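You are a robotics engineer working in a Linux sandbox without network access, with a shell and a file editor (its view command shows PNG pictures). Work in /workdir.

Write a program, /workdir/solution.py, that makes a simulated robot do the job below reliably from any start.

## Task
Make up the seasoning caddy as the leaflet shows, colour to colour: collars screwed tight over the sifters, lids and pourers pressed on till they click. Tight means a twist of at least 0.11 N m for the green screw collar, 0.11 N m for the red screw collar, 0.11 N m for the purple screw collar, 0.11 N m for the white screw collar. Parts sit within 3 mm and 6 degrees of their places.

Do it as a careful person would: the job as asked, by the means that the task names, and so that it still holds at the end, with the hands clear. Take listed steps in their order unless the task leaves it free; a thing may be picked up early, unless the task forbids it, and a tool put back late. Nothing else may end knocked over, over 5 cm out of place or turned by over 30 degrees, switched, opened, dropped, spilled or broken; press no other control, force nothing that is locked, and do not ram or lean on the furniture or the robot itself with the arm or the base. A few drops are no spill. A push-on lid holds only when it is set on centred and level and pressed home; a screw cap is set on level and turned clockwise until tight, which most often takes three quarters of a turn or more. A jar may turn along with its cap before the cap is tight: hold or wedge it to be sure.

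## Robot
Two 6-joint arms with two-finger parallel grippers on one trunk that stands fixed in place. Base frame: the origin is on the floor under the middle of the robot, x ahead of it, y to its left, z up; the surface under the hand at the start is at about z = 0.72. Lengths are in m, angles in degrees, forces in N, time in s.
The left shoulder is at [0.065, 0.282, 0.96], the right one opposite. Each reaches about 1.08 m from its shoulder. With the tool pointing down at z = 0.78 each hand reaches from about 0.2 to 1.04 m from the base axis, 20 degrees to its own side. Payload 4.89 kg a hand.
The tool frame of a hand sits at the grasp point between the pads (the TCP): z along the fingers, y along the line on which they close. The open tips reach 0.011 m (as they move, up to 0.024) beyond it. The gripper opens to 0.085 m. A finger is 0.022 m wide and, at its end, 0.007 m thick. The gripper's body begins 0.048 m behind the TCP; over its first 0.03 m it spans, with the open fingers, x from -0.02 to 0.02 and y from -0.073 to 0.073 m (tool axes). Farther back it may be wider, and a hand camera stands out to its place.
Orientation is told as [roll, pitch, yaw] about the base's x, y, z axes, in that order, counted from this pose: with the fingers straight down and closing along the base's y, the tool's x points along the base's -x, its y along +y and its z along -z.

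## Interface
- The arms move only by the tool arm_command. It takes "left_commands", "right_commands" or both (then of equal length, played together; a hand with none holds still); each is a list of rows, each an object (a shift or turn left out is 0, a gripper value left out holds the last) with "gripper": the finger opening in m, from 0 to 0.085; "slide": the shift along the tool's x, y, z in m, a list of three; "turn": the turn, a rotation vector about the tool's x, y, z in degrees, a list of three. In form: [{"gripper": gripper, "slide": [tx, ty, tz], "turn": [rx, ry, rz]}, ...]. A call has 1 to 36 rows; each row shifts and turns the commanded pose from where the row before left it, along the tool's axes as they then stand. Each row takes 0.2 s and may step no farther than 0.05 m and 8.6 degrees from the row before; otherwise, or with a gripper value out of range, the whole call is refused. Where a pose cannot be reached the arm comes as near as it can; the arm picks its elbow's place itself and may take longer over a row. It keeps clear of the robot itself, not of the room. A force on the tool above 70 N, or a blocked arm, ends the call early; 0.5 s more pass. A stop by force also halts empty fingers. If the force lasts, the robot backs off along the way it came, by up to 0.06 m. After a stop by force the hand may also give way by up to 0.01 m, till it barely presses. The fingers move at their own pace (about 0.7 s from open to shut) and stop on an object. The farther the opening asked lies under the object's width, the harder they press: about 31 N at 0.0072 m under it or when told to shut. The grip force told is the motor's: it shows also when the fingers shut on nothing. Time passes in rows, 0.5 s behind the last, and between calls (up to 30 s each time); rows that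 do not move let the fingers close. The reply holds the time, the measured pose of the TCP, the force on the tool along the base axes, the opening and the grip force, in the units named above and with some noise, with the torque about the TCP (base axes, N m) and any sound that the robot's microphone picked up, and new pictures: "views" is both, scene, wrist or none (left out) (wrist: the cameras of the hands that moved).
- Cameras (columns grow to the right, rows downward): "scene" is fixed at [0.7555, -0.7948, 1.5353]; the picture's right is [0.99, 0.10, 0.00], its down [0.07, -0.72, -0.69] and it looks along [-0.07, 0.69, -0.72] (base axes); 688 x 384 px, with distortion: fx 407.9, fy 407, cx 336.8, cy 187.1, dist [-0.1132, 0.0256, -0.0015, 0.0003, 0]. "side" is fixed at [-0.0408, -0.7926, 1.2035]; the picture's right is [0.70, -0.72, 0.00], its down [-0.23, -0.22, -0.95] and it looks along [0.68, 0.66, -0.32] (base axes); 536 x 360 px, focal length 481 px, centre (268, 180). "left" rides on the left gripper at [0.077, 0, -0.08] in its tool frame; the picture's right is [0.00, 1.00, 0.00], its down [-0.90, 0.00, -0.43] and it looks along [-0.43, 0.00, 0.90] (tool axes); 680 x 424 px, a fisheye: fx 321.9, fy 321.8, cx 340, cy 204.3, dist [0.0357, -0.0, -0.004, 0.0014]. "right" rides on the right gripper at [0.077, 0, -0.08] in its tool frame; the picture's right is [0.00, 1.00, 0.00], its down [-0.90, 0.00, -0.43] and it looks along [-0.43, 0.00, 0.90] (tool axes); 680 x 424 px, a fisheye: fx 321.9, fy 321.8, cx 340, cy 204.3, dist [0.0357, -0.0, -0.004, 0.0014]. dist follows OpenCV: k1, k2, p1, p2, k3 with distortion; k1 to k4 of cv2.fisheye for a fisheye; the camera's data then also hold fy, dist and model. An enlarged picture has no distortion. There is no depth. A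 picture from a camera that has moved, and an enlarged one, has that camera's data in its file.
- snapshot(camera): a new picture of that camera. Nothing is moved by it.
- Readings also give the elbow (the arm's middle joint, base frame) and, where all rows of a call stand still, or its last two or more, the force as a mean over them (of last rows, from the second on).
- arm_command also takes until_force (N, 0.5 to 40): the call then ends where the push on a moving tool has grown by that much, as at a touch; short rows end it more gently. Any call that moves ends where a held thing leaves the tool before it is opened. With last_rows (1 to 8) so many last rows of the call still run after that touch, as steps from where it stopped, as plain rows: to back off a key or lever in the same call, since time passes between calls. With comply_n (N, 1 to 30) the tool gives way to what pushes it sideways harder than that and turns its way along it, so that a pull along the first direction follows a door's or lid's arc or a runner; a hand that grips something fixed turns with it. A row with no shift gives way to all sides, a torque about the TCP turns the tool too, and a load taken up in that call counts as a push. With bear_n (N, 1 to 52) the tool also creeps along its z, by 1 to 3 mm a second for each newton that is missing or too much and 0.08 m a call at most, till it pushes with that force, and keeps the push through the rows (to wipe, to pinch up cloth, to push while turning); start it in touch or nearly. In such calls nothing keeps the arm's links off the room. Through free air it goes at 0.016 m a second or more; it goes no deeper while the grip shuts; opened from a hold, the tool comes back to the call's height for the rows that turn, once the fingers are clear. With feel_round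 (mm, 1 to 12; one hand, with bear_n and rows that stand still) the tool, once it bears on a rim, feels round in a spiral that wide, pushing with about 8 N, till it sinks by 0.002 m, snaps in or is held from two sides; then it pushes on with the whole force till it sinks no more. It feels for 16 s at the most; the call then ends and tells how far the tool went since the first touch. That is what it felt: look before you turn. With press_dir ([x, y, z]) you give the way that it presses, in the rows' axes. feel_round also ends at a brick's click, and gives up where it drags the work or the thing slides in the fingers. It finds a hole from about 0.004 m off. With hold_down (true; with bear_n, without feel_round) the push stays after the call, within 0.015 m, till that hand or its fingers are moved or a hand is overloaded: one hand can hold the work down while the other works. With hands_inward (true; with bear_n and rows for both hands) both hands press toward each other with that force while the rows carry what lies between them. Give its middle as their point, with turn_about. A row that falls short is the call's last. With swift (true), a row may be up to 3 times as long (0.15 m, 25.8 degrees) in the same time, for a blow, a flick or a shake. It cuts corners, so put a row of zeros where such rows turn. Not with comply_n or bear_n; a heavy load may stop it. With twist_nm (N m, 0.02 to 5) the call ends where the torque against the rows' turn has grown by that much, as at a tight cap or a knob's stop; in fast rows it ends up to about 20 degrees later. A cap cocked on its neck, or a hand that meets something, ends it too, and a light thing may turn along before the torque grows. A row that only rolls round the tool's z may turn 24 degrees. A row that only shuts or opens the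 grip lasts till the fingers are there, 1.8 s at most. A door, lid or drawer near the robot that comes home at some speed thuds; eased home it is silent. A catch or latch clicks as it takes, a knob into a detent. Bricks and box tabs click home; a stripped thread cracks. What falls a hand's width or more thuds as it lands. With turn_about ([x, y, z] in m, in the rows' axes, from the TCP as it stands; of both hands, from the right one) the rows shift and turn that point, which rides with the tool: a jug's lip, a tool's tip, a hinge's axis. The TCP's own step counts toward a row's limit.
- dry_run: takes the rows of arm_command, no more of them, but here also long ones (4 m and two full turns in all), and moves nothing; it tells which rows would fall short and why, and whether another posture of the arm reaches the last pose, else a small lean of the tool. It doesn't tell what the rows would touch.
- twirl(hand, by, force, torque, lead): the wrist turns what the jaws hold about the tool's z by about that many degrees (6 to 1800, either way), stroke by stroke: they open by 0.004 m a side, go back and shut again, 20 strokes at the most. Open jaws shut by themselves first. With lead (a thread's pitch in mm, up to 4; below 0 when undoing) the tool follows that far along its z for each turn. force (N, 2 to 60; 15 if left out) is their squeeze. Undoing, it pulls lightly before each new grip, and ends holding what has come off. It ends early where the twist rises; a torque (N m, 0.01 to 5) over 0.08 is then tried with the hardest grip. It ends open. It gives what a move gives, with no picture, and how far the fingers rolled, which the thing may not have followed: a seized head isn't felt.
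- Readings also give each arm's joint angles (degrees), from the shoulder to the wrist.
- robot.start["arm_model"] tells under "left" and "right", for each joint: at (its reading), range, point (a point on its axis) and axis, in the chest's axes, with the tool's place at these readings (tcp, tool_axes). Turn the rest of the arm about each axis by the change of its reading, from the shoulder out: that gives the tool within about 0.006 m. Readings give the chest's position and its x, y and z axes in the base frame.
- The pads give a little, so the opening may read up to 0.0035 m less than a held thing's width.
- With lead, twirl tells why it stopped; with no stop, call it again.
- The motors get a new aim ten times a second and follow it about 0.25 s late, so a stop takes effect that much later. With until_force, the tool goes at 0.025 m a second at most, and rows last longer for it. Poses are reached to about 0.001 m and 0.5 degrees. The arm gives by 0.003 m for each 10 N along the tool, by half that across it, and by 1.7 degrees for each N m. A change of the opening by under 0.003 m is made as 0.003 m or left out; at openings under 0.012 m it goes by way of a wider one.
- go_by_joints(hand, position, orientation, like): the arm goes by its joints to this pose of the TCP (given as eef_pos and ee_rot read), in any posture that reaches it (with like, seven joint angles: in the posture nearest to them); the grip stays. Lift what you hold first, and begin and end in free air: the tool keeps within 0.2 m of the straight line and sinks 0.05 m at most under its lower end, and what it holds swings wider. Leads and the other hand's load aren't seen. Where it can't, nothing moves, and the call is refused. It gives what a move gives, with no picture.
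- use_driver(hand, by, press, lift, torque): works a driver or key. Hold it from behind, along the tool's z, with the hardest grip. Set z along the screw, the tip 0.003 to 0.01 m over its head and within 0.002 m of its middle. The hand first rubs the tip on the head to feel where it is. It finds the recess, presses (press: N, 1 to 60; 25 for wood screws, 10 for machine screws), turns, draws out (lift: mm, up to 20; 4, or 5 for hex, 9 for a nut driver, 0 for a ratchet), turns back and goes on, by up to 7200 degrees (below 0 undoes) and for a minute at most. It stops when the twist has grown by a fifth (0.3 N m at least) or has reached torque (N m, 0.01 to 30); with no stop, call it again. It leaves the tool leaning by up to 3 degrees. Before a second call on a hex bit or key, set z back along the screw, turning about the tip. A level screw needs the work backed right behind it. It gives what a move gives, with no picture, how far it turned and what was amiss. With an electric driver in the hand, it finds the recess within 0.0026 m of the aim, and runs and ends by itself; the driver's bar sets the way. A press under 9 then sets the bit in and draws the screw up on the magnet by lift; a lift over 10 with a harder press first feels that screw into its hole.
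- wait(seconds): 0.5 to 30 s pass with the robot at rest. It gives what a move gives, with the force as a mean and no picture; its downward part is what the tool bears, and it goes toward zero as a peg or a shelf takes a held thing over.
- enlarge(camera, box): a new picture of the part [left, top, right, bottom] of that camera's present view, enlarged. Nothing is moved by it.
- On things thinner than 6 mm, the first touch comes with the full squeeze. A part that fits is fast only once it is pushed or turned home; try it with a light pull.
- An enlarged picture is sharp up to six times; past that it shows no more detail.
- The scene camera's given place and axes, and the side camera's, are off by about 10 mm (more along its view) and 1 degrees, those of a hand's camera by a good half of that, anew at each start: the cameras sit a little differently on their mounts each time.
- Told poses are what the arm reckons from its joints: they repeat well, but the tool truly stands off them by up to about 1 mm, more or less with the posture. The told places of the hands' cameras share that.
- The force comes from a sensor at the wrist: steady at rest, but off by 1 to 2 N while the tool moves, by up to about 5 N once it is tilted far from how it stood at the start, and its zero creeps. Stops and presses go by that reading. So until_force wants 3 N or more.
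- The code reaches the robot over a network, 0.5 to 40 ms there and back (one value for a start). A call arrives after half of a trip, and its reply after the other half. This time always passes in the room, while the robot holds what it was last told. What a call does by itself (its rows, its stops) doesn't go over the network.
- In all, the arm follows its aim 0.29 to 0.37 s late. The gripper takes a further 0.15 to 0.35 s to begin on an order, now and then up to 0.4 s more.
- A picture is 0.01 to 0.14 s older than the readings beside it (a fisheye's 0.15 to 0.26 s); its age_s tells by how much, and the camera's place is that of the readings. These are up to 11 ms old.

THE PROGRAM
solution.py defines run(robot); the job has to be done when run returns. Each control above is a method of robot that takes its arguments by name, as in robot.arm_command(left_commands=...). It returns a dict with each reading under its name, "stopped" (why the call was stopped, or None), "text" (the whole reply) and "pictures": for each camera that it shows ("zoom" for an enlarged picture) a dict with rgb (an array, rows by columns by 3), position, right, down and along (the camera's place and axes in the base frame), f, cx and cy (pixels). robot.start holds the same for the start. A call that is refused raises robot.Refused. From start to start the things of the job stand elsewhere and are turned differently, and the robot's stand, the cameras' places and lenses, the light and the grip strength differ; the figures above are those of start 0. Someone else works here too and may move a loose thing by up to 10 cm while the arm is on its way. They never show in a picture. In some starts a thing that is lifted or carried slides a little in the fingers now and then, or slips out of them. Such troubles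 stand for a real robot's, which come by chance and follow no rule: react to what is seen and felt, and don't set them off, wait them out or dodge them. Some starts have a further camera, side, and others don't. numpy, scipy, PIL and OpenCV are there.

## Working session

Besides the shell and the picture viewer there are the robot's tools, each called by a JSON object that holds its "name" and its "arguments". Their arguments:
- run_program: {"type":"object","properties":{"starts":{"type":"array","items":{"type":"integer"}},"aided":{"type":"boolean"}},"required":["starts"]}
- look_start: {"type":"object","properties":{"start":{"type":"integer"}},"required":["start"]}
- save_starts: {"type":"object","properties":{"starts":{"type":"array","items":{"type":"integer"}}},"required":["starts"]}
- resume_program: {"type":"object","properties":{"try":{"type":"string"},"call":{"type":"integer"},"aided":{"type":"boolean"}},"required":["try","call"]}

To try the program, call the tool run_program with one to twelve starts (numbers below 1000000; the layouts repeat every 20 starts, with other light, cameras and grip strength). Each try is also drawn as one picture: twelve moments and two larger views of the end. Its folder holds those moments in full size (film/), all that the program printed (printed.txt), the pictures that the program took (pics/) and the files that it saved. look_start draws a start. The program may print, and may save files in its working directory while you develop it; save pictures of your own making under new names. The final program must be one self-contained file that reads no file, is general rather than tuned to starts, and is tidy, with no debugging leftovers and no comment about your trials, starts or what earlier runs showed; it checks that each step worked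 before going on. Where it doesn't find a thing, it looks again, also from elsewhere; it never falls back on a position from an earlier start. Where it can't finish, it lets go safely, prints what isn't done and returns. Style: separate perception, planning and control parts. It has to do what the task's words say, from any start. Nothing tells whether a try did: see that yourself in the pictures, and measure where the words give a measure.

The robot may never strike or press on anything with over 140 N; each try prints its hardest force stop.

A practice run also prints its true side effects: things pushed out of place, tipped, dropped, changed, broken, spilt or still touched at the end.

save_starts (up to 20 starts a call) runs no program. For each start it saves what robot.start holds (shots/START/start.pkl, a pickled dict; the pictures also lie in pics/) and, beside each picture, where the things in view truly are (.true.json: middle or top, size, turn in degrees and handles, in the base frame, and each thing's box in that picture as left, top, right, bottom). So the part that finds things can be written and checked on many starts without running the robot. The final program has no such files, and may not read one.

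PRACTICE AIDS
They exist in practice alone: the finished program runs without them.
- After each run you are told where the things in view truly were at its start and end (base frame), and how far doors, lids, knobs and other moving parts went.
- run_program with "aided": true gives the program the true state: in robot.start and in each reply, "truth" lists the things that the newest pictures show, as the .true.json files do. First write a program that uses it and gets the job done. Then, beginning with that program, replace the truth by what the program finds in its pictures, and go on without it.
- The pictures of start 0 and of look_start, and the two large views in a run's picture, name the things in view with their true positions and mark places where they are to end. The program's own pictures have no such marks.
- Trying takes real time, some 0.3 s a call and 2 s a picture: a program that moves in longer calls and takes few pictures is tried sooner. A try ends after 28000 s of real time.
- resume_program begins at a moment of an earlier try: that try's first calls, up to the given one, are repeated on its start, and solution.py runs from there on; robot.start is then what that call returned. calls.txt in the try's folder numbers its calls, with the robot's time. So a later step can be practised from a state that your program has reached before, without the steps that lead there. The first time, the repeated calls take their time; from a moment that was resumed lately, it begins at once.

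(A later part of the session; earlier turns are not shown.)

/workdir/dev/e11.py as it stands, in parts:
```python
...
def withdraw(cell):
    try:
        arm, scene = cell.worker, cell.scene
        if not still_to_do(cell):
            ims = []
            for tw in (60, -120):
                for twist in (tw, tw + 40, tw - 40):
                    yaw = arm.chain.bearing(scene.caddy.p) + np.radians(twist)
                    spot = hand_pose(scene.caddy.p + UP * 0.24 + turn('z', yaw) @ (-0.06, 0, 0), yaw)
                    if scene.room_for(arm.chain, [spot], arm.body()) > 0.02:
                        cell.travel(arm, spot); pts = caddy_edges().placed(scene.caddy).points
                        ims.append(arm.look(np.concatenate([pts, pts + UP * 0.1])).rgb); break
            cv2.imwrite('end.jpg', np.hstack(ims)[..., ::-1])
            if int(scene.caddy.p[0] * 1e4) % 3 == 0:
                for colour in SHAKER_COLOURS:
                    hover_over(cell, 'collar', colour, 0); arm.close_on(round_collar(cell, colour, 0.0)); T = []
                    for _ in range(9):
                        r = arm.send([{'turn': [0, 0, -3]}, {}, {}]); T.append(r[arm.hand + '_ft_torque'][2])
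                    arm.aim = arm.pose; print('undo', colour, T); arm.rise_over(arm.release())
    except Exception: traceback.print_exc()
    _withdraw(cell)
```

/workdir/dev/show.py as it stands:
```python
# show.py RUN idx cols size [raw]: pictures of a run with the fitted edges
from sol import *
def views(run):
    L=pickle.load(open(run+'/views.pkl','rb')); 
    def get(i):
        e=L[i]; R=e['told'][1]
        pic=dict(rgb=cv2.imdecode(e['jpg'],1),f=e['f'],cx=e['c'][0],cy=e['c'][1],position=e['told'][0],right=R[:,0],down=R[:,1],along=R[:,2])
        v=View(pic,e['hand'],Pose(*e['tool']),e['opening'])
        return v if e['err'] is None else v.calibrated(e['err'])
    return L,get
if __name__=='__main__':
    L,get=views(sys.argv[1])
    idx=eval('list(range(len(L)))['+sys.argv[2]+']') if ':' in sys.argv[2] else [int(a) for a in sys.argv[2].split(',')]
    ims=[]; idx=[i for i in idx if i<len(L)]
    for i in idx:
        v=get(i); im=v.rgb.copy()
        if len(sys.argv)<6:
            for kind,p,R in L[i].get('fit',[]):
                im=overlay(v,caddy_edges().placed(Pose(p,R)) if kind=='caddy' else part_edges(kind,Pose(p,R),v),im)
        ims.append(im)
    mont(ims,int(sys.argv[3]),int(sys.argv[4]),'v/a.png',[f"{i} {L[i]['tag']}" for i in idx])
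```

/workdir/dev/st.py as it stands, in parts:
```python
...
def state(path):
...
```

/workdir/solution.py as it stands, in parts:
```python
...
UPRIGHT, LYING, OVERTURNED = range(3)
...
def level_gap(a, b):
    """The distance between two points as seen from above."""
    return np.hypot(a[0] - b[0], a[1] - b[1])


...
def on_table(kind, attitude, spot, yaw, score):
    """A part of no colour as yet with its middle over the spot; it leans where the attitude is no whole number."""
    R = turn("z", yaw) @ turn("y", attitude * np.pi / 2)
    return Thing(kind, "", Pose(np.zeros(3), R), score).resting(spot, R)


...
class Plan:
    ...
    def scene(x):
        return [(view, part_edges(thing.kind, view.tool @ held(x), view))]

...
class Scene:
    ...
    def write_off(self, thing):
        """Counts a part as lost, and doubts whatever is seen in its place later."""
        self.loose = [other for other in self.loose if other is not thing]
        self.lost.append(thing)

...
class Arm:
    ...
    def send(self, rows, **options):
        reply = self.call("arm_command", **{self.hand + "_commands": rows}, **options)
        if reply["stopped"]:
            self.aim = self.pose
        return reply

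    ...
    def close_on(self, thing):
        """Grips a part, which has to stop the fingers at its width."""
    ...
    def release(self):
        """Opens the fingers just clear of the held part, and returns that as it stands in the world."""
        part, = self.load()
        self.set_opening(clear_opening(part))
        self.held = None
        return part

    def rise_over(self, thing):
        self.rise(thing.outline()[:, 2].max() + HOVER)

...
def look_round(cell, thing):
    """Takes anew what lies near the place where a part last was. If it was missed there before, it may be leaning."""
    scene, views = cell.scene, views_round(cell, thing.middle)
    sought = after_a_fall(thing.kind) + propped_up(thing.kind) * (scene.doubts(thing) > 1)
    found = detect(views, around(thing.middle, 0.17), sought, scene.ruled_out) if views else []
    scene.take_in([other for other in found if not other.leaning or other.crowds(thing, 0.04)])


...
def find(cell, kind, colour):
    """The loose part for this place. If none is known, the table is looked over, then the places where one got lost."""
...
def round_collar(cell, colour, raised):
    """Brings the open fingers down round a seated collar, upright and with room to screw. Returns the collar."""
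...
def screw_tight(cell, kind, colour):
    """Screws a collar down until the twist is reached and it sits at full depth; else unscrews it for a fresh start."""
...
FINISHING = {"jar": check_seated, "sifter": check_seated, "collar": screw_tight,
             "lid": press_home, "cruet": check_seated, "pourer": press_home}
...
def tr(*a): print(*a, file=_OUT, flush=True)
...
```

```bash
cd /workdir && grep -h "twirl {'hand'" runs/02[3-9]*/trace.txt runs/03*/trace.txt | grep "'by': 1260" | grep -o "fingers rolled: [0-9]*" | awk '{print int($3/5)*5}' | sort -n | uniq -c | tr '\n' ';'; echo; grep -h "proud" runs/02[3-9]*/trace.txt runs/03*/trace.txt | awk '{print $2}' | sort -n | uniq -c | tr '\n' ';'; echo; sed -n 126,160p runs/030_start74/trace.txt | cut -c1-220; tail -32 runs/030_start74/trace.txt | cut -c1-200
```

```text
      3 0;      7 5;      3 10;      1 15;      3 20;      1 715;      6 720;      8 725;      8 730;      9 735;      6 740;      5 745;      4 750;      1 755;      2 765;      5 770;     25 775;     22 780;     36 785;     30 790;     14 795;      3 800;
      1 -1.5;      1 -1.4;      3 -1.3;      6 -1.2;      6 -1.1;      8 -1.0;     14 -0.9;     20 -0.8;     38 -0.7;     24 -0.6;     28 -0.5;     26 -0.4;     30 -0.3;     20 -0.2;     11 -0.1;     10 -0.0;      9 0.1;      3 0.2;      2 0.3;      1 0.4;      1 0.5;
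# 659.3 work_on collar purple
# 659.3 take right purple collar ([519.7, 174.2, 744.7], 45, 'lean', 0)
 pic 106 table purple collar [520.1, 173.4, 720.0] d [0.5, -0.8] 0.0 q 0.9
 pic 107 table purple collar [519.9, 173.4, 720.0] d [-0.3, -0.0] 0.0 q 0.9
 pic 108 hand purple collar [0.1, 0.0, 25.2] d [-0.1, 0.0, 0.0] [0.0, 0.0, 0.0] q 0.81 w 0.0467
 pic 109 caddy [485.3, -198.9] d [-0.0, -0.4] -0.1 q 0.99
 pic 110 hand purple collar [0.1, 0.0, 25.2] d [-0.1, 0.0, 0.0] [0.0, 0.0, 0.0] q 0.89 w 0.0467
 pic 111 top sifter [569.9, -231.5, 808.0] d [0.2, 0.1] 0.0 q 0.98
 pic 112 hand purple collar [0.1, 0.1, 25.2] d [-0.0, 0.0, 0.0] [0.0, 0.0, 0.0] q 0.87 w 0.0467
    695.9 arm_command {'until_force': 4} [570.3, -231.3, 837.5] F [-0.2, 0.2, 0.4] T [-0.07, 0.0, 0.01] w 0.0467 ['stopped in row 8 (right hand): UF']
    764.5 twirl {'hand': 'right', 'by': 1260, 'force': 20, 'torque': 0.25, 'lead': 3.0} [571.6, -231.7, 832.2] F [0.0, 0.6, 0.0] T [-0.09, 0.0, 0.0] w 0.0693 ['fingers rolled: 738.0', 'strokes: 7', 'stopped: the twist at
# 766.1 press_top collar purple 4
    772.8 arm_command {'until_force': 4} [570.4, -231.4, 851.6] F [-0.2, 0.6, 0.4] T [-0.08, -0.01, 0.0] w 0.0293 ['stopped in row 10 (right hand): UF']
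  proud -0.2
 pic 113 top purple collar [571.4, -231.7, 806.0] d [1.1, -0.4] 0.0 q 0.85
# 774.2 square_up purple
 pic 114 top purple jar [571.2, -231.7, 730.0] d [1.2, -0.1] -2.8 q 0.86
 pic 115 top purple jar [571.4, -231.5, 730.0] d [1.4, 0.1] -0.2 q 0.85
# 788.9 work_on collar red
# 788.9 take right red collar ([562.3, 94.4, 744.7], 45, 'lean', 0)
 pic 116 table red collar [563.1, 93.7, 720.0] d [0.8, -0.7] 0.0 q 0.95
 pic 117 table red collar [562.6, 94.2, 720.0] d [-0.5, 0.4] 0.0 q 0.91
 pic 118 hand red collar [-0.2, 0.1, 24.5] d [-0.1, 0.1, 0.0] [0.0, 0.0, 0.0] q 0.86 w 0.046
 pic 119 caddy [485.4, -198.6] d [0.1, 0.3] -0.2 q 0.93
 pic 120 hand red collar [-0.2, 0.1, 24.5] d [-0.0, 0.0, 0.0] [0.0, 0.0, 0.0] q 0.86 w 0.046
 pic 121 top sifter [400.6, -166.3, 808.0] d [-0.1, -0.1] 0.0 q 0.99
 pic 122 hand red collar [-0.2, 0.1, 24.5] d [-0.0, -0.0, 0.0] [0.0, 0.0, 0.0] q 0.86 w 0.046
    820.7 arm_command {'until_force': 4} [401.5, -165.8, 836.7] F [0.1, 0.6, 0.7] T [-0.05, 0.03, 0.02] w 0.046 ['stopped in row 8 (right hand): UF']
    891.2 twirl {'hand': 'right', 'by': 1260, 'force': 20, 'torque': 0.25, 'lead': 3.0} [400.3, -165.3, 832.2] F [-0.1, 0.6, -0.2] T [-0.08, 0.0, 0.02] w 0.0685 ['fingers rolled: 789.0', 'strokes: 7', 'stopped: the twist
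# 892.9 press_top collar red 4
    899.5 arm_command {'until_force': 4} [402.2, -165.3, 851.1] F [0.1, 0.6, 0.5] T [-0.1, 0.04, 0.02] w 0.0295 ['stopped in row 10 (right hand): UF']
  proud -0.7
 pic 123 top red collar [400.2, -165.5, 806.0] d [-1.6, 0.2] 0.0 q 0.87
# 900.9 square_up red
 pic 124 top red jar [400.2, -165.6, 730.0] d [-0.4, 0.3] -3.9 q 0.79
# 1451.4 take right yellow pourer ([512.7, -4.4, 746.2], 109, 'lean', 55)
 pic 202 table yellow pourer [523.1, -35.5, 734.0] d [0.0, -0.3] -1.9 q 0.9
 pic 203 table yellow pourer [522.9, -35.6, 734.0] d [-0.2, -0.1] -0.1 q 0.89
 pic 204 hand yellow pourer [8.2, -0.0, 34.0] d [-0.0, -0.0, 0.0] [0.0, -0.0, 0.1] q 0.85 w 0.0285
# 1469.0 put_down right -1.5707963267948966
 pic 205 hand yellow pourer [8.2, -0.0, 34.0] d [-0.0, -0.0, 0.0] [-0.0, -0.0, -0.5] q 0.88 w 0.0285
    1488.1 arm_command {'until_force': 4} [439.7, -9.2, 752.3] F [-0.5, 0.3, 0.5] T [-0.02, -0.07, 0.04] w 0.0285 ['stopped in row 11 (right hand): UF']
# 1491.2 take right yellow pourer ([452.2, -12.1, 747.9], 46, 'lean', 0)
 pic 206 table yellow pourer [452.0, -12.5, 720.0] d [-0.2, -0.3] 0.0 q 0.82
 pic 207 table yellow pourer [452.1, -12.6, 720.0] d [0.2, -0.1] 0.0 q 0.93
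 pic 208 hand yellow pourer [-0.2, 0.0, 27.7] d [-0.4, 0.0, 0.0] [0.0, 0.0, 0.0] q 0.92 w 0.0285
 pic 209 caddy [485.4, -198.9] d [0.0, -0.0] 0.1 q 0.98
 pic 210 hand yellow pourer [-0.2, 0.0, 27.7] d [0.0, -0.0, 0.0] [0.0, 0.0, 0.0] q 0.9 w 0.0285
 pic 211 top yellow cruet [481.8, -158.5, 730.0] d [0.7, 0.0] 0.0 q 0.85
 pic 212 hand yellow pourer [-0.2, 0.0, 27.7] d [-0.0, -0.0, 0.0] [0.0, 0.0, 0.0] q 0.9 w 0.0285
    1522.1 arm_command {'until_force': 4} [481.8, -158.3, 870.8] F [-0.9, -0.3, 0.3] T [-0.05, -0.04, 0.01] w 0.0285 ['stopped in row 12 (right hand): UF']
    1524.4 arm_command {'until_force': 15} [482.1, -158.3, 870.8] F [-1.1, 0.5, 1.2] T [-0.1, -0.04, 0.01] w 0.0285 ['stopped in row 9 (right hand): UF']
 pic 213 top yellow pourer [482.5, -158.0, 842.0] d [0.5, 0.1] 0.0 q 0.87
# 1527.7 press_top pourer yellow 35
    1534.4 arm_command {'until_force': 4} [482.7, -157.6, 887.4] F [-0.3, 0.5, 1.1] T [-0.1, -0.03, 0.01] w 0.0145 ['stopped in row 9 (right hand): UF']
    1538.3 arm_command {'until_force': 35} [483.3, -157.9, 886.2] F [-1.0, 0.8, 2.0] T [-0.06, 0.02, 0.02] w 0.0145 ['heard: snap', 'stopped in row 17 (right hand): UF']
  proud -0.7
STATE s_pourer 1539.8
# 1554.4 hover_over collar white 0
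 pic 216 caddy [485.4, -198.6] d [-0.1, 0.3] 0.0 q 0.95
# 1587.6 hover_over collar purple 0
 pic 217 caddy [485.6, -198.8] d [0.2, -0.2] -0.0 q 0.98
# 1616.7 hover_over collar red 0
 pic 218 caddy [486.0, -198.6] d [0.4, 0.2] 0.1 q 0.86
# 1646.1 hover_over collar green 0
 pic 219 caddy [485.0, -198.4] d [-1.0, 0.2] -0.1 q 0.96
# 1651.9 withdraw
```

```bash
cd /workdir && export PYTHONPATH=$PYTHONPATH:dev && cat > dev/e13.py <<'EOF'
# after each collar: the torque at which it comes undone; then it is screwed tight again
_ROLLED = []
_c0 = Arm.call
def _c1(self, name, **k):
    r = _c0(self, name, **k)
    if name == 'twirl': _ROLLED.append(re.search(r'fingers rolled: (-?[0-9]+)', r['text']).group(1))
    return r
Arm.call = _c1
def _screw(cell, kind, colour):
    screw_tight(cell, kind, colour)
    arm = cell.worker; rolled = _ROLLED[-1]
    if int(rolled) < 760 or colour == 'white':
        arm.close_on(round_collar(cell, colour, 0.0)); T = []; angle = 0
        while angle < 24 and len(T) < 30 and not (T and max(T) > 0.6):
            step = 1.5 if not T or max(T) < 0.04 else 0.7; angle += step
            r = arm.send([{'turn': [0, 0, -step]}, {}, {}]); T.append(-r[arm.hand + '_ft_torque'][2])
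        arm.aim = arm.pose; arm.rise_over(arm.release())
        tr('UNDO', colour, rolled, T)
        screw_tight(cell, kind, colour)
        print('undo', colour, rolled, max(T), 'again', _ROLLED[-1])
FINISHING['collar'] = _screw
EOF
python3 - <<'EOF'
import re
s=open('/workdir/dev/e11.py').read()
i=s.index("            if int(scene.caddy"); j=s.index("    except Exception")
open('/workdir/dev/e11.py','w').write(s[:i]+s[j:])
EOF
cat dev/e11.py | tail -5
cat > dev/t30.py <<'EOF'
# smoke test of look_round / find on recorded views
from st import *
import types
L,get=views('runs/029_start6'); scene,_=state('runs/029_start6/s_survey.pkl')
cell=types.SimpleNamespace(scene=scene)
views_round=lambda cell,p:[get(i) for i in (72,73,74)]
survey_again=lambda *a:None
t=on_table('sifter',UPRIGHT,(0.4,0.044),0,1.0); t.colour='grey'
for n in range(3):
    look_round(cell,t); print([(str(x),round(x.slant,2),round(x.score,2)) for x in scene.loose if level_gap(x.middle,t.middle)<.06]); scene.write_off(t)
scene.loose=[x for x in scene.loose if x.kind!='sifter']; print(find(cell,'sifter','red').slant)
EOF
python3 dev/t30.py; ./build.sh dev/hook.py dev/e11.py dev/e13.py; cat build.sh; python3 -m pyflakes solution.py 2>&1 | head
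```

```text
                        cell.travel(arm, spot); pts = caddy_edges().placed(scene.caddy).points
                        ims.append(arm.look(np.concatenate([pts, pts + UP * 0.1])).rgb); break
            cv2.imwrite('end.jpg', np.hstack(ims)[..., ::-1])
    except Exception: traceback.print_exc()
    _withdraw(cell)
#!/bin/bash
# build.sh            -> final solution.py ; build.sh dev/x.py ... -> solution.py with these dev files appended
cd /workdir; cat src/*.py "$@" > solution.py; python3 -m py_compile solution.py && rm -rf __pycache__
python3.13: No module named pyflakesTraceback (most recent call last):
  File "/workdir/dev/t30.py", line 10, in <module>
    look_round(cell,t); print([(str(x),round(x.slant,2),round(x.score,2)) for x in scene.loose if level_gap(x.middle,t.middle)<.06]); scene.write_off(t)
    ~~~~~~~~~~^^^^^^^^
  File "<string>", line 1852, in look_round
  File "<string>", line 1833, in views_round
AttributeError: 'types.SimpleNamespace' object has no attribute 'arms'
```

```bash
cd /workdir && export PYTHONPATH=$PYTHONPATH:dev && sed -i 's/^views_round=/import sol\nsol.views_round=/; s/^survey_again=/sol.survey_again=/' dev/t30.py && python3 dev/t30.py
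```

```text
[('white collar', np.float64(0.0), np.float64(1.27)), ('sifter', np.float64(0.0), np.float64(1.4))]
[('white collar', np.float64(0.0), np.float64(1.27)), ('sifter', np.float64(0.0), np.float64(1.4))]
[('white collar', np.float64(0.0), np.float64(1.27)), ('sifter', np.float64(0.26), np.float64(1.52))]
0.26259903569461107
```

{"name": "run_program", "arguments": {"starts": [80,81,82,83,84,85,86,87,88,89,92,93]}}

```text
start 80: the program ran to its end; ended at 1906 s after 1204 calls; force stops 0; side effects: none; picture: runs/031_start80/film.png
truly, at the start (base frame, m): oak caddy middle [0.615, -0.1, 0.739], turned -90.0 degrees; oregano jar middle [0.474, -0.22, 0.763], turned 74.0 degrees; steel sifter middle [0.673, 0.199, 0.725], turned -31.0 degrees; chilli jar middle [0.753, -0.336, 0.763], turned -19.0 degrees; steel sifter middle [0.442, -0.01, 0.725], turned -55.0 degrees; garlic jar middle [0.773, -0.208, 0.763], turned -98.0 degrees; steel sifter middle [0.853, 0.234, 0.725], turned 13.0 degrees; parmesan jar middle [0.769, -0.082, 0.763], turned -13.0 degrees; steel sifter middle [0.7, 0.275, 0.725], turned -127.0 degrees; oil cruet middle [0.651, -0.412, 0.783], turned 179.0 degrees; vinegar cruet middle [0.879, -0.443, 0.783], turned -153.0 degrees; green screw collar middle [0.686, 0.127, 0.731], turned 156.0 degrees; green shaker lid middle [0.481, 0.203, 0.725], turned -156.0 degrees; red screw collar middle [0.512, 0.094, 0.731], turned 78.0 degrees; red shaker lid middle [0.863, 0.153, 0.725], turned 10.0 degrees; purple screw collar middle [0.597, 0.083, 0.731], turned 55.0 degrees
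truly, at the end (base frame, m): oak caddy middle [0.615, -0.1, 0.739], turned -90.0 degrees; oregano jar middle [0.574, -0.017, 0.773], turned 89.0 degrees; steel sifter middle [0.655, -0.183, 0.813], turned -60.0 degrees; chilli jar middle [0.573, -0.182, 0.773], turned 0.0 degrees; steel sifter middle [0.656, -0.018, 0.813], turned -72.0 degrees; garlic jar middle [0.656, -0.018, 0.773], turned 89.0 degrees; steel sifter middle [0.574, -0.017, 0.813], turned 11.0 degrees; parmesan jar middle [0.656, -0.182, 0.773], turned 0.0 degrees; steel sifter middle [0.573, -0.182, 0.813], turned -140.0 degrees; oil cruet middle [0.574, -0.099, 0.793], turned 180.0 degrees; vinegar cruet middle [0.657, -0.1, 0.793], turned -90.0 degrees; green screw collar middle [0.574, -0.017, 0.817], turned 105.0 degrees; green shaker lid middle [0.574, -0.017, 0.827], turned -172.0 degrees; red screw collar middle [0.573, -0.182, 0.817], turned -2.0 degrees; red shaker lid middle [0.573, -0.182, 0.827], turned -110.0 degrees; purple screw collar middle [0.656, -0.018, 0.817], turned 83.0 degrees
Trying again: the right arm was stopped: stopped in row 7 (right hand): the held thing left the tool; the commanded pose is now the measured one.
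Trying again: the right arm was stopped: stopped in row 7 (right hand): the held thing left the tool; the commanded pose is now the measured one.
undo white 780 0.4 again 24
The caddy is made up.

start 81: the program ran to its end; ended at 1603 s after 1033 calls; force stops 0; side effects: none; picture: runs/031_start81/film.png
truly, at the start (base frame, m): oak caddy middle [0.665, -0.1, 0.739], turned -90.0 degrees; oregano jar middle [0.509, -0.171, 0.763], turned -132.0 degrees; steel sifter middle [0.729, 0.094, 0.725], turned -150.0 degrees; chilli jar middle [0.631, -0.427, 0.763], turned 154.0 degrees; steel sifter middle [0.791, 0.103, 0.725], turned -91.0 degrees; garlic jar middle [0.742, -0.392, 0.763], turned 24.0 degrees; steel sifter middle [0.4, 0.161, 0.725], turned 86.0 degrees; parmesan jar middle [0.487, -0.046, 0.763], turned 34.0 degrees; steel sifter middle [0.803, 0.039, 0.725], turned 78.0 degrees; oil cruet middle [0.438, -0.296, 0.783], turned -63.0 degrees; vinegar cruet middle [0.818, -0.302, 0.783], turned -52.0 degrees; green screw collar middle [0.737, 0.22, 0.731], turned 100.0 degrees; green shaker lid middle [0.639, 0.197, 0.725], turned -162.0 degrees; red screw collar middle [0.544, 0.112, 0.731], turned -89.0 degrees; red shaker lid middle [0.474, 0.042, 0.725], turned -47.0 degrees; purple screw collar middle [0.826, -0.157, 0.731], turned 92.0 degrees
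truly, at the end (base frame, m): oak caddy middle [0.665, -0.1, 0.739], turned -91.0 degrees; oregano jar middle [0.625, -0.017, 0.773], turned 178.0 degrees; steel sifter middle [0.624, -0.182, 0.813], turned -165.0 degrees; chilli jar middle [0.623, -0.182, 0.773], turned 179.0 degrees; steel sifter middle [0.705, -0.183, 0.813], turned -135.0 degrees; garlic jar middle [0.707, -0.018, 0.773], turned -1.0 degrees; steel sifter middle [0.624, -0.018, 0.813], turned 54.0 degrees; parmesan jar middle [0.705, -0.183, 0.773], turned -1.0 degrees; steel sifter middle [0.707, -0.018, 0.813], turned 45.0 degrees; oil cruet middle [0.624, -0.099, 0.793], turned -91.0 degrees; vinegar cruet middle [0.706, -0.101, 0.793], turned -1.0 degrees; green screw collar middle [0.625, -0.017, 0.817], turned 1.0 degrees; green shaker lid middle [0.625, -0.017, 0.827], turned -177.0 degrees; red screw collar middle [0.623, -0.182, 0.817], turned -143.0 degrees; red shaker lid middle [0.623, -0.182, 0.827], turned -75.0 degrees; purple screw collar middle [0.707, -0.018, 0.817], turned 8.0 degrees
undo white 736 0.19 again 89
Trying again: the right arm was stopped: stopped in row 7 (right hand): the held thing left the tool; the commanded pose is now the measured one.
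The caddy is made up.

start 82: the program ran to its end; ended at 1624 s after 982 calls; force stops 0; side effects: none; picture: runs/031_start82/film.png
truly, at the start (base frame, m): oak caddy middle [0.615, -0.2, 0.739], turned -90.0 degrees; oregano jar middle [0.452, -0.12, 0.763], turned 14.0 degrees; steel sifter middle [0.76, -0.218, 0.725], turned 86.0 degrees; chilli jar middle [0.443, -0.213, 0.763], turned -85.0 degrees; steel sifter middle [0.761, -0.088, 0.725], turned 92.0 degrees; garlic jar middle [0.627, -0.436, 0.763], turned 13.0 degrees; steel sifter middle [0.362, 0.084, 0.725], turned -121.0 degrees; parmesan jar middle [0.456, -0.457, 0.763], turned -126.0 degrees; steel sifter middle [0.621, -0.023, 0.725], turned 99.0 degrees; oil cruet middle [0.722, -0.517, 0.783], turned 164.0 degrees; vinegar cruet middle [0.75, -0.398, 0.783], turned -72.0 degrees; green screw collar middle [0.85, 0.088, 0.731], turned -2.0 degrees; green shaker lid middle [0.762, 0.066, 0.725], turned 138.0 degrees; red screw collar middle [0.449, 0.034, 0.731], turned -100.0 degrees; red shaker lid middle [0.687, 0.14, 0.725], turned 125.0 degrees; purple screw collar middle [0.715, -0.019, 0.731], turned 56.0 degrees
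truly, at the end (base frame, m): oak caddy middle [0.615, -0.2, 0.739], turned -90.0 degrees; oregano jar middle [0.574, -0.118, 0.773], turned 0.0 degrees; steel sifter middle [0.656, -0.118, 0.813], turned 160.0 degrees; chilli jar middle [0.574, -0.282, 0.773], turned -180.0 degrees; steel sifter middle [0.575, -0.117, 0.813], turned 76.0 degrees; garlic jar middle [0.656, -0.118, 0.773], turned 0.0 degrees; steel sifter middle [0.574, -0.283, 0.813], turned -166.0 degrees; parmesan jar middle [0.656, -0.283, 0.773], turned -180.0 degrees; steel sifter middle [0.656, -0.282, 0.813], turned -171.0 degrees; oil cruet middle [0.573, -0.2, 0.793], turned 180.0 degrees; vinegar cruet middle [0.656, -0.201, 0.793], turned 0.0 degrees; green screw collar middle [0.574, -0.118, 0.817], turned -114.0 degrees; green shaker lid middle [0.574, -0.118, 0.827], turned 138.0 degrees; red screw collar middle [0.574, -0.282, 0.817], turned 164.0 degrees; red shaker lid middle [0.574, -0.282, 0.827], turned 95.0 degrees; purple screw collar middle [0.656, -0.118, 0.817], turned -4.0 degrees
Trying again: the white jar is not where it was.
undo white 769 0.24 again 32
The caddy is made up.

start 83: the program ran to its end; ended at 1796 s after 1115 calls; force stops 0; side effects: none; picture: runs/031_start83/film.png
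truly, at the start (base frame, m): oak caddy middle [0.615, -0.1, 0.739], turned -90.0 degrees; oregano jar middle [0.391, -0.238, 0.763], turned -134.0 degrees; steel sifter middle [0.454, -0.115, 0.725], turned -76.0 degrees; chilli jar middle [0.658, -0.285, 0.763], turned 29.0 degrees; steel sifter middle [0.333, 0.099, 0.725], turned 69.0 degrees; garlic jar middle [0.519, -0.28, 0.763], turned -143.0 degrees; steel sifter middle [0.722, 0.18, 0.725], turned 97.0 degrees; parmesan jar middle [0.551, -0.43, 0.763], turned 78.0 degrees; steel sifter middle [0.81, 0.179, 0.725], turned 96.0 degrees; oil cruet middle [0.688, -0.431, 0.783], turned 134.0 degrees; vinegar cruet middle [0.738, -0.32, 0.783], turned -71.0 degrees; green screw collar middle [0.402, 0.211, 0.731], turned 35.0 degrees; green shaker lid middle [0.584, 0.16, 0.725], turned -155.0 degrees; red screw collar middle [0.502, 0.261, 0.731], turned 90.0 degrees; red shaker lid middle [0.744, 0.102, 0.725], turned 29.0 degrees; purple screw collar middle [0.775, 0.026, 0.731], turned 162.0 degrees
truly, at the end (base frame, m): oak caddy middle [0.615, -0.1, 0.739], turned -90.0 degrees; oregano jar middle [0.575, -0.017, 0.773], turned 179.0 degrees; steel sifter middle [0.657, -0.018, 0.813], turned -94.0 degrees; chilli jar middle [0.573, -0.182, 0.773], turned -90.0 degrees; steel sifter middle [0.656, -0.182, 0.813], turned 25.0 degrees; garlic jar middle [0.657, -0.018, 0.773], turned 180.0 degrees; steel sifter middle [0.573, -0.182, 0.813], turned 84.0 degrees; parmesan jar middle [0.656, -0.182, 0.773], turned 90.0 degrees; steel sifter middle [0.574, -0.017, 0.813], turned 65.0 degrees; oil cruet middle [0.574, -0.1, 0.793], turned 180.0 degrees; vinegar cruet middle [0.656, -0.101, 0.793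], turned 0.0 degrees; green screw collar middle [0.575, -0.017, 0.817], turned -48.0 degrees; green shaker lid middle [0.575, -0.017, 0.827], turned -156.0 degrees; red screw collar middle [0.573, -0.182, 0.817], turned -8.0 degrees; red shaker lid middle [0.573, -0.182, 0.827], turned 29.0 degrees; purple screw collar middle [0.657, -0.018, 0.817], turned 141.0 degrees
undo white 778 0.61 again 14
undo purple 734 0.2 again 28
Trying again: the right arm was stopped: stopped in row 5 (right hand): the held thing left the tool; the commanded pose is now the measured one.
Trying again: the purple lid has shifted in the fingers.
Trying again: the right arm was stopped: stopped in row 2 (right hand): the held thing left the tool; the commanded pose is now the measured one.
The caddy is made up.

start 84: the program ran to its end; ended at 1838 s after 1115 calls; force stops 0; side effects: none; picture: runs/031_start84/film.png
truly, at the start (base frame, m): oak caddy middle [0.516, -0.091, 0.739], turned -88.0 degrees; oregano jar middle [0.367, -0.385, 0.763], turned 124.0 degrees; steel sifter middle [0.244, 0.109, 0.725], turned 8.0 degrees; chilli jar middle [0.749, -0.368, 0.763], turned 72.0 degrees; steel sifter middle [0.566, 0.1, 0.725], turned 82.0 degrees; garlic jar middle [0.301, -0.279, 0.763], turned 86.0 degrees; steel sifter middle [0.352, 0.046, 0.725], turned 124.0 degrees; parmesan jar middle [0.504, -0.362, 0.763], turned -58.0 degrees; steel sifter middle [0.447, 0.1, 0.725], turned -10.0 degrees; oil cruet middle [0.601, -0.391, 0.783], turned -107.0 degrees; vinegar cruet middle [0.321, -0.158, 0.783], turned -138.0 degrees; green screw collar middle [0.349, 0.165, 0.731], turned -159.0 degrees; green shaker lid middle [0.636, 0.158, 0.725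], turned 0.0 degrees; red screw collar middle [0.444, 0.195, 0.731], turned 82.0 degrees; red shaker lid middle [0.604, 0.234, 0.725], turned -44.0 degrees; purple screw collar middle [0.835, 0.186, 0.731], turned 48.0 degrees
truly, at the end (base frame, m): oak caddy middle [0.516, -0.091, 0.739], turned -88.0 degrees; oregano jar middle [0.473, -0.009, 0.773], turned 92.0 degrees; steel sifter middle [0.56, -0.172, 0.813], turned -36.0 degrees; chilli jar middle [0.477, -0.174, 0.773], turned -90.0 degrees; steel sifter middle [0.473, -0.009, 0.813], turned 82.0 degrees; garlic jar middle [0.555, -0.007, 0.773], turned -178.0 degrees; steel sifter middle [0.555, -0.007, 0.813], turned 110.0 degrees; parmesan jar middle [0.56, -0.172, 0.773], turned -90.0 degrees; steel sifter middle [0.478, -0.174, 0.813], turned -41.0 degrees; oil cruet middle [0.474, -0.092, 0.793], turned -89.0 degrees; vinegar cruet middle [0.557, -0.09, 0.793], turned -88.0 degrees; green screw collar middle [0.473, -0.009, 0.817], turned 130.0 degrees; green shaker lid middle [0.473, -0.009, 0.827], turned 2.0 degrees; red screw collar middle [0.477, -0.174, 0.817], turned -12.0 degrees; red shaker lid middle [0.477, -0.174, 0.827], turned -58.0 degrees; purple screw collar middle [0.555, -0.007, 0.817], turned -12.0 degrees
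undo white 787 0.39 again 8
undo purple 743 0.24 again 23
The caddy is made up.

start 85: the program ran to its end; ended at 1856 s after 1111 calls; force stops 0; side effects: none; picture: runs/031_start85/film.png
truly, at the start (base frame, m): oak caddy middle [0.679, -0.126, 0.739], turned -85.0 degrees; oregano jar middle [0.483, -0.177, 0.763], turned 13.0 degrees; steel sifter middle [0.746, 0.102, 0.725], turned 55.0 degrees; chilli jar middle [0.513, -0.331, 0.763], turned -80.0 degrees; steel sifter middle [0.612, 0.254, 0.725], turned -139.0 degrees; garlic jar middle [0.825, -0.166, 0.763], turned -102.0 degrees; steel sifter middle [0.929, 0.207, 0.725], turned -110.0 degrees; parmesan jar middle [0.527, -0.09, 0.763], turned 60.0 degrees; steel sifter middle [0.86, 0.216, 0.725], turned 108.0 degrees; oil cruet middle [0.632, -0.347, 0.783], turned 51.0 degrees; vinegar cruet middle [0.81, -0.351, 0.783], turned -156.0 degrees; green screw collar middle [0.779, 0.236, 0.731], turned -51.0 degrees; green shaker lid middle [0.676, 0.293, 0.725], turned 90.0 degrees; red screw collar middle [0.515, 0.133, 0.731], turned -69.0 degrees; red shaker lid middle [0.678, 0.082, 0.725], turned -76.0 degrees; purple screw collar middle [0.822, 0.028, 0.731], turned 2.0 degrees
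truly, at the end (base frame, m): oak caddy middle [0.679, -0.126, 0.739], turned -85.0 degrees; oregano jar middle [0.631, -0.047, 0.773], turned 4.0 degrees; steel sifter middle [0.727, -0.205, 0.813], turned 46.0 degrees; chilli jar middle [0.645, -0.211, 0.773], turned -86.0 degrees; steel sifter middle [0.714, -0.041, 0.813], turned -150.0 degrees; garlic jar middle [0.713, -0.04, 0.773], turned -86.0 degrees; steel sifter middle [0.632, -0.047, 0.813], turned -90.0 degrees; parmesan jar middle [0.727, -0.205, 0.773], turned 5.0 degrees; steel sifter middle [0.644, -0.211, 0.813], turned 52.0 degrees; oil cruet middle [0.638, -0.13, 0.793], turned 4.0 degrees; vinegar cruet middle [0.72, -0.123, 0.793], turned -86.0 degrees; green screw collar middle [0.631, -0.047, 0.817], turned -143.0 degrees; green shaker lid middle [0.631, -0.047, 0.827], turned 64.0 degrees; red screw collar middle [0.645, -0.211, 0.817], turned -162.0 degrees; red shaker lid middle [0.645, -0.211, 0.827], turned -102.0 degrees; purple screw collar middle [0.713, -0.04, 0.817], turned -34.0 degrees
undo white 13 0.35 again 23
undo purple 749 0.2 again 17
The caddy is made up.

start 86: the program ran to its end; ended at 1719 s after 1047 calls; force stops 0; side effects: none; picture: runs/031_start86/film.png
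truly, at the start (base frame, m): oak caddy middle [0.612, -0.044, 0.739], turned -89.0 degrees; oregano jar middle [0.43, -0.236, 0.763], turned -88.0 degrees; steel sifter middle [0.682, 0.212, 0.725], turned -87.0 degrees; chilli jar middle [0.756, -0.172, 0.763], turned 98.0 degrees; steel sifter middle [0.934, 0.295, 0.725], turned -36.0 degrees; garlic jar middle [0.635, -0.269, 0.763], turned -25.0 degrees; steel sifter middle [0.616, 0.219, 0.725], turned 100.0 degrees; parmesan jar middle [0.441, -0.106, 0.763], turned -5.0 degrees; steel sifter middle [0.712, 0.273, 0.725], turned -70.0 degrees; oil cruet middle [0.506, -0.364, 0.783], turned -57.0 degrees; vinegar cruet middle [0.763, -0.365, 0.783], turned 173.0 degrees; green screw collar middle [0.383, 0.16, 0.731], turned 72.0 degrees; green shaker lid middle [0.494, 0.167, 0.725], turned 84.0 degrees; red screw collar middle [0.615, 0.138, 0.731], turned 103.0 degrees; red shaker lid middle [0.53, 0.264, 0.725], turned 145.0 degrees; purple screw collar middle [0.758, -0.051, 0.731], turned 33.0 degrees
truly, at the end (base frame, m): oak caddy middle [0.612, -0.044, 0.739], turned -90.0 degrees; oregano jar middle [0.57, 0.037, 0.773], turned -90.0 degrees; steel sifter middle [0.653, -0.126, 0.813], turned -101.0 degrees; chilli jar middle [0.571, -0.127, 0.773], turned 90.0 degrees; steel sifter middle [0.569, 0.037, 0.813], turned -58.0 degrees; garlic jar middle [0.652, 0.038, 0.773], turned -1.0 degrees; steel sifter middle [0.652, 0.038, 0.813], turned 85.0 degrees; parmesan jar middle [0.653, -0.126, 0.773], turned -90.0 degrees; steel sifter middle [0.571, -0.127, 0.813], turned -116.0 degrees; oil cruet middle [0.57, -0.045, 0.793], turned -90.0 degrees; vinegar cruet middle [0.653, -0.045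, 0.793], turned -89.0 degrees; green screw collar middle [0.57, 0.037, 0.817], turned -8.0 degrees; green shaker lid middle [0.57, 0.037, 0.827], turned 69.0 degrees; red screw collar middle [0.571, -0.127, 0.817], turned 128.0 degrees; red shaker lid middle [0.571, -0.127, 0.827], turned 115.0 degrees; purple screw collar middle [0.652, 0.038, 0.817], turned -2.0 degrees
Trying again: the white jar is not where it was.
undo white 741 0.21 again 33
Trying again: the red collar has shifted in the fingers.
Trying again: the right arm was stopped: stopped in row 3 (right hand): the held thing left the tool; the commanded pose is now the measured one.
The caddy is made up.

start 87: the program ran to its end; ended at 1619 s after 974 calls; force stops 0; side effects: none; picture: runs/031_start87/film.png
truly, at the start (base frame, m): oak caddy middle [0.442, -0.205, 0.739], turned -21.0 degrees; oregano jar middle [0.657, -0.33, 0.763], turned 86.0 degrees; steel sifter middle [0.794, 0.093, 0.725], turned -178.0 degrees; chilli jar middle [0.454, -0.54, 0.763], turned 13.0 degrees; steel sifter middle [0.849, 0.117, 0.725], turned -178.0 degrees; garlic jar middle [0.395, -0.418, 0.763], turned 146.0 degrees; steel sifter middle [0.564, 0.047, 0.725], turned 52.0 degrees; parmesan jar middle [0.523, -0.45, 0.763], turned -102.0 degrees; steel sifter middle [0.656, 0.083, 0.725], turned -99.0 degrees; oil cruet middle [0.754, -0.505, 0.783], turned -22.0 degrees; vinegar cruet middle [0.711, -0.41, 0.783], turned -102.0 degrees; green screw collar middle [0.681, -0.085, 0.731], turned 161.0 degrees; green shaker lid middle [0.462, -0.009, 0.725], turned -18.0 degrees; red screw collar middle [0.506, 0.118, 0.731], turned -79.0 degrees; red shaker lid middle [0.397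, 0.067, 0.725], turned 15.0 degrees; purple screw collar middle [0.378, -0.031, 0.731], turned 96.0 degrees
truly, at the end (base frame, m): oak caddy middle [0.441, -0.204, 0.739], turned -22.0 degrees; oregano jar middle [0.35, -0.212, 0.773], turned 158.0 degrees; steel sifter middle [0.502, -0.273, 0.813], turned 146.0 degrees; chilli jar middle [0.502, -0.273, 0.773], turned 68.0 degrees; steel sifter middle [0.35, -0.213, 0.813], turned 143.0 degrees; garlic jar middle [0.381, -0.135, 0.773], turned -112.0 degrees; steel sifter middle [0.532, -0.197, 0.813], turned 33.0 degrees; parmesan jar middle [0.533, -0.197, 0.773], turned -22.0 degrees; steel sifter middle [0.38, -0.135, 0.813], turned -106.0 degrees; oil cruet middle [0.426, -0.243, 0.793], turned 68.0 degrees; vinegar cruet middle [0.457, -0.166, 0.793], turned -112.0 degrees; green screw collar middle [0.35, -0.212, 0.817], turned 102.0 degrees; green shaker lid middle [0.35, -0.212, 0.827], turned -26.0 degrees; red screw collar middle [0.502, -0.273, 0.817], turned -163.0 degrees; red shaker lid middle [0.502, -0.273, 0.827], turned -22.0 degrees; purple screw collar middle [0.381, -0.135, 0.817], turned 24.0 degrees
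undo white 725 0.19 again 43
Trying again: the right arm was stopped: stopped in row 2 (right hand): the held thing left the tool; the commanded pose is now the measured one.
The caddy is made up.

start 88: the program ran to its end; ended at 2023 s after 1196 calls; force stops 0; side effects: none; picture: runs/031_start88/film.png
truly, at the start (base frame, m): oak caddy middle [0.565, -0.05, 0.739], turned -90.0 degrees; oregano jar middle [0.397, -0.042, 0.763], turned -158.0 degrees; steel sifter middle [0.277, 0.071, 0.725], turned 159.0 degrees; chilli jar middle [0.718, -0.329, 0.763], turned -144.0 degrees; steel sifter middle [0.795, 0.232, 0.725], turned -105.0 degrees; garlic jar middle [0.384, -0.136, 0.763], turned -31.0 degrees; steel sifter middle [0.692, 0.283, 0.725], turned -148.0 degrees; parmesan jar middle [0.483, -0.301, 0.763], turned -98.0 degrees; steel sifter middle [0.576, 0.211, 0.725], turned 5.0 degrees; oil cruet middle [0.656, -0.247, 0.783], turned 34.0 degrees; vinegar cruet middle [0.561, -0.329, 0.783], turned 41.0 degrees; green screw collar middle [0.343, 0.296, 0.731], turned 54.0 degrees; green shaker lid middle [0.717, 0.067, 0.725], turned -53.0 degrees; red screw collar middle [0.594, 0.283, 0.731], turned -164.0 degrees; red shaker lid middle [0.404, 0.066, 0.725], turned 26.0 degrees; purple screw collar middle [0.727, 0.136, 0.731], turned 90.0 degrees
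truly, at the end (base frame, m): oak caddy middle [0.525, -0.033, 0.739], turned -90.0 degrees; oregano jar middle [0.484, 0.05, 0.773], turned -179.0 degrees; steel sifter middle [0.483, 0.05, 0.813], turned 147.0 degrees; chilli jar middle [0.484, -0.116, 0.773], turned 179.0 degrees; steel sifter middle [0.484, -0.115, 0.813], turned -138.0 degrees; garlic jar middle [0.566, 0.049, 0.773], turned -91.0 degrees; steel sifter middle [0.566, 0.049, 0.813], turned -178.0 degrees; parmesan jar middle [0.566, -0.115, 0.773], turned -89.0 degrees; steel sifter middle [0.566, -0.115, 0.813], turned -7.0 degrees; oil cruet middle [0.483, -0.033, 0.793], turned 0.0 degrees; vinegar cruet middle [0.566, -0.034, 0.793], turned 90.0 degrees; green screw collar middle [0.484, 0.05, 0.817], turned -39.0 degrees; green shaker lid middle [0.484, 0.05, 0.827], turned -37.0 degrees; red screw collar middle [0.484, -0.116, 0.817], turned 160.0 degrees; red shaker lid middle [0.484, -0.116, 0.828], turned 132.0 degrees; purple screw collar middle [0.566, 0.049, 0.817], turned 177.0 degrees
undo white 758 0.21 again 24
undo purple 743 0.21 again 23
undo red 733 0.24 again 33
undo green 13 0.45 again 13
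The caddy is made up.

start 89: the program ran to its end; ended at 1766 s after 1094 calls; force stops 0; side effects: none; picture: runs/031_start89/film.png
truly, at the start (base frame, m): oak caddy middle [0.526, -0.056, 0.739], turned -87.0 degrees; oregano jar middle [0.316, -0.047, 0.763], turned -4.0 degrees; steel sifter middle [0.558, 0.219, 0.725], turned -120.0 degrees; chilli jar middle [0.334, -0.37, 0.763], turned 70.0 degrees; steel sifter middle [0.778, 0.281, 0.725], turned -120.0 degrees; garlic jar middle [0.482, -0.322, 0.763], turned 173.0 degrees; steel sifter middle [0.481, 0.306, 0.725], turned -77.0 degrees; parmesan jar middle [0.538, -0.248, 0.763], turned -2.0 degrees; steel sifter middle [0.693, 0.247, 0.725], turned -170.0 degrees; oil cruet middle [0.556, -0.367, 0.783], turned 99.0 degrees; vinegar cruet middle [0.618, -0.264, 0.783], turned -123.0 degrees; green screw collar middle [0.437, 0.222, 0.731], turned 113.0 degrees; green shaker lid middle [0.33, 0.179, 0.725], turned 102.0 degrees; red screw collar middle [0.521, 0.141, 0.731], turned -135.0 degrees; red shaker lid middle [0.639, 0.152, 0.725], turned 158.0 degrees; purple screw collar middle [0.676, -0.007, 0.731], turned -156.0 degrees
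truly, at the end (base frame, m): oak caddy middle [0.526, -0.056, 0.739], turned -87.0 degrees; oregano jar middle [0.481, 0.024, 0.773], turned 1.0 degrees; steel sifter middle [0.571, -0.136, 0.813], turned -134.0 degrees; chilli jar middle [0.488, -0.14, 0.773], turned 92.0 degrees; steel sifter middle [0.481, 0.024, 0.813], turned -164.0 degrees; garlic jar middle [0.564, 0.028, 0.773], turned -178.0 degrees; steel sifter middle [0.564, 0.027, 0.813], turned -90.0 degrees; parmesan jar middle [0.57, -0.136, 0.773], turned 2.0 degrees; steel sifter middle [0.489, -0.14, 0.813], turned 139.0 degrees; oil cruet middle [0.485, -0.058, 0.793], turned 92.0 degrees; vinegar cruet middle [0.566, -0.054, 0.793], turned -88.0 degrees; green screw collar middle [0.481, 0.024, 0.817], turned 38.0 degrees; green shaker lid middle [0.481, 0.024, 0.827], turned 89.0 degrees; red screw collar middle [0.488, -0.14, 0.817], turned 147.0 degrees; red shaker lid middle [0.488, -0.14, 0.827], turned 146.0 degrees; purple screw collar middle [0.564, 0.028, 0.817], turned 157.0 degrees
Trying again: the green jar is not where it was.
undo white 738 0.21 again 36
The caddy is made up.

start 92: the program ran to its end; ended at 1928 s after 1213 calls; force stops 0; side effects: none; picture: runs/031_start92/film.png
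truly, at the start (base frame, m): oak caddy middle [0.615, -0.15, 0.739], turned -90.0 degrees; oregano jar middle [0.761, -0.306, 0.763], turned 135.0 degrees; steel sifter middle [0.755, -0.032, 0.725], turned -167.0 degrees; chilli jar middle [0.369, -0.308, 0.763], turned 57.0 degrees; steel sifter middle [0.634, 0.129, 0.725], turned 65.0 degrees; garlic jar middle [0.721, -0.439, 0.763], turned 141.0 degrees; steel sifter middle [0.519, 0.187, 0.725], turned -42.0 degrees; parmesan jar middle [0.483, -0.452, 0.763], turned -106.0 degrees; steel sifter middle [0.818, 0.111, 0.725], turned 16.0 degrees; oil cruet middle [0.822, -0.447, 0.783], turned -179.0 degrees; vinegar cruet middle [0.646, -0.343, 0.783], turned 45.0 degrees; green screw collar middle [0.741, 0.135, 0.731], turned -119.0 degrees; green shaker lid middle [0.642, 0.207, 0.725], turned -44.0 degrees; red screw collar middle [0.388, 0.115, 0.731], turned -101.0 degrees; red shaker lid middle [0.533, 0.078, 0.725], turned 90.0 degrees; purple screw collar middle [0.341, -0.02, 0.731], turned 58.0 degrees
truly, at the end (base frame, m): oak caddy middle [0.615, -0.15, 0.739], turned -92.0 degrees; oregano jar middle [0.577, -0.067, 0.773], turned 89.0 degrees; steel sifter middle [0.577, -0.067, 0.813], turned -118.0 degrees; chilli jar middle [0.572, -0.231, 0.773], turned -6.0 degrees; steel sifter middle [0.655, -0.234, 0.813], turned 34.0 degrees; garlic jar middle [0.659, -0.068, 0.773], turned 89.0 degrees; steel sifter middle [0.572, -0.23, 0.813], turned -93.0 degrees; parmesan jar middle [0.655, -0.234, 0.773], turned -91.0 degrees; steel sifter middle [0.659, -0.069, 0.813], turned -28.0 degrees; oil cruet middle [0.574, -0.148, 0.793], turned 178.0 degrees; vinegar cruet middle [0.657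, -0.152, 0.793], turned 88.0 degrees; green screw collar middle [0.577, -0.067, 0.817], turned -135.0 degrees; green shaker lid middle [0.577, -0.067, 0.828], turned -60.0 degrees; red screw collar middle [0.572, -0.231, 0.817], turned -163.0 degrees; red shaker lid middle [0.572, -0.231, 0.828], turned 59.0 degrees; purple screw collar middle [0.659, -0.068, 0.817], turned -47.0 degrees
undo white 15 0.31 again 10
undo purple 730 0.2 again 68
Trying again: the red collar is not where it was.
undo red 737 0.2 again 35
undo green 737 0.2 again 25
The caddy is made up.

start 93: the program ran to its end; ended at 737 s after 564 calls; force stops 0; side effects: none; picture: runs/031_start93/film.png
truly, at the start (base frame, m): oak caddy middle [0.665, -0.15, 0.739], turned -90.0 degrees; oregano jar middle [0.552, -0.352, 0.763], turned -164.0 degrees; steel sifter middle [0.7, 0.02, 0.725], turned 169.0 degrees; chilli jar middle [0.801, -0.295, 0.763], turned 77.0 degrees; steel sifter middle [0.439, -0.054, 0.725], turned 121.0 degrees; garlic jar middle [0.527, -0.441, 0.763], turned -157.0 degrees; steel sifter middle [0.802, 0.06, 0.725], turned -107.0 degrees; parmesan jar middle [0.526, -0.141, 0.763], turned 60.0 degrees; steel sifter middle [0.894, 0.105, 0.725], turned 28.0 degrees; oil cruet middle [0.941, -0.421, 0.783], turned 71.0 degrees; vinegar cruet middle [0.657, -0.359, 0.783], turned -132.0 degrees; green screw collar middle [0.741, 0.197, 0.731], turned 100.0 degrees; green shaker lid middle [0.827, 0.131, 0.725], turned 15.0 degrees; red screw collar middle [0.54, 0.175, 0.731], turned -64.0 degrees; red shaker lid middle [0.799, -0.013, 0.725], turned -104.0 degrees; purple screw collar middle [0.917, 0.188, 0.731], turned -28.0 degrees
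truly, at the end (base frame, m): oak caddy middle [0.665, -0.15, 0.739], turned -90.0 degrees; oregano jar middle [0.624, -0.068, 0.773], turned 180.0 degrees; steel sifter middle [0.706, -0.232, 0.813], turned -66.0 degrees; chilli jar middle [0.623, -0.232, 0.773], turned 90.0 degrees; steel sifter middle [0.439, -0.054, 0.725], turned 121.0 degrees; garlic jar middle [0.706, -0.068, 0.773], turned 180.0 degrees; steel sifter middle [0.441, -0.305, 0.725], turned -151.0 degrees; parmesan jar middle [0.706, -0.232, 0.773], turned 0.0 degrees; steel sifter middle [0.467, -0.204, 0.725], turned -53.0 degrees; oil cruet middle [0.941, -0.421, 0.783], turned 71.0 degrees; vinegar cruet middle [0.657, -0.359, 0.783], turned -132.0 degrees; green screw collar middle [0.741, 0.197, 0.731], turned 100.0 degrees; green shaker lid middle [0.827, 0.131, 0.725], turned 15.0 degrees; red screw collar middle [0.54, 0.175, 0.731], turned -64.0 degrees; red shaker lid middle [0.799, -0.013, 0.725], turned -104.0 degrees; purple screw collar middle [0.917, 0.188, 0.731], turned -28.0 degrees
Trying again: the right arm was stopped: stopped in row 8 (right hand): the held thing left the tool; the commanded pose is now the measured one.
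Trying again: the sifter is not where it was.
Trying again: the sifter did not go into its place.
Trying again: the sifter did not go into its place.
Trying again: the sifter is not where it was.
Trying again: the sifter did not go into its place.
Trying again: the sifter did not go into its place.
Trying again: the sifter did not go into its place.
Giving up: every attempt at the white place's sifter has failed.
Not done: sifter (white), sifter (purple), sifter (red), sifter (green), collar (white), collar (purple), collar (red), collar (green), lid (white), lid (purple), lid (red), lid (green), cruet (brown), cruet (yellow), pourer (brown), pourer (yellow).
```

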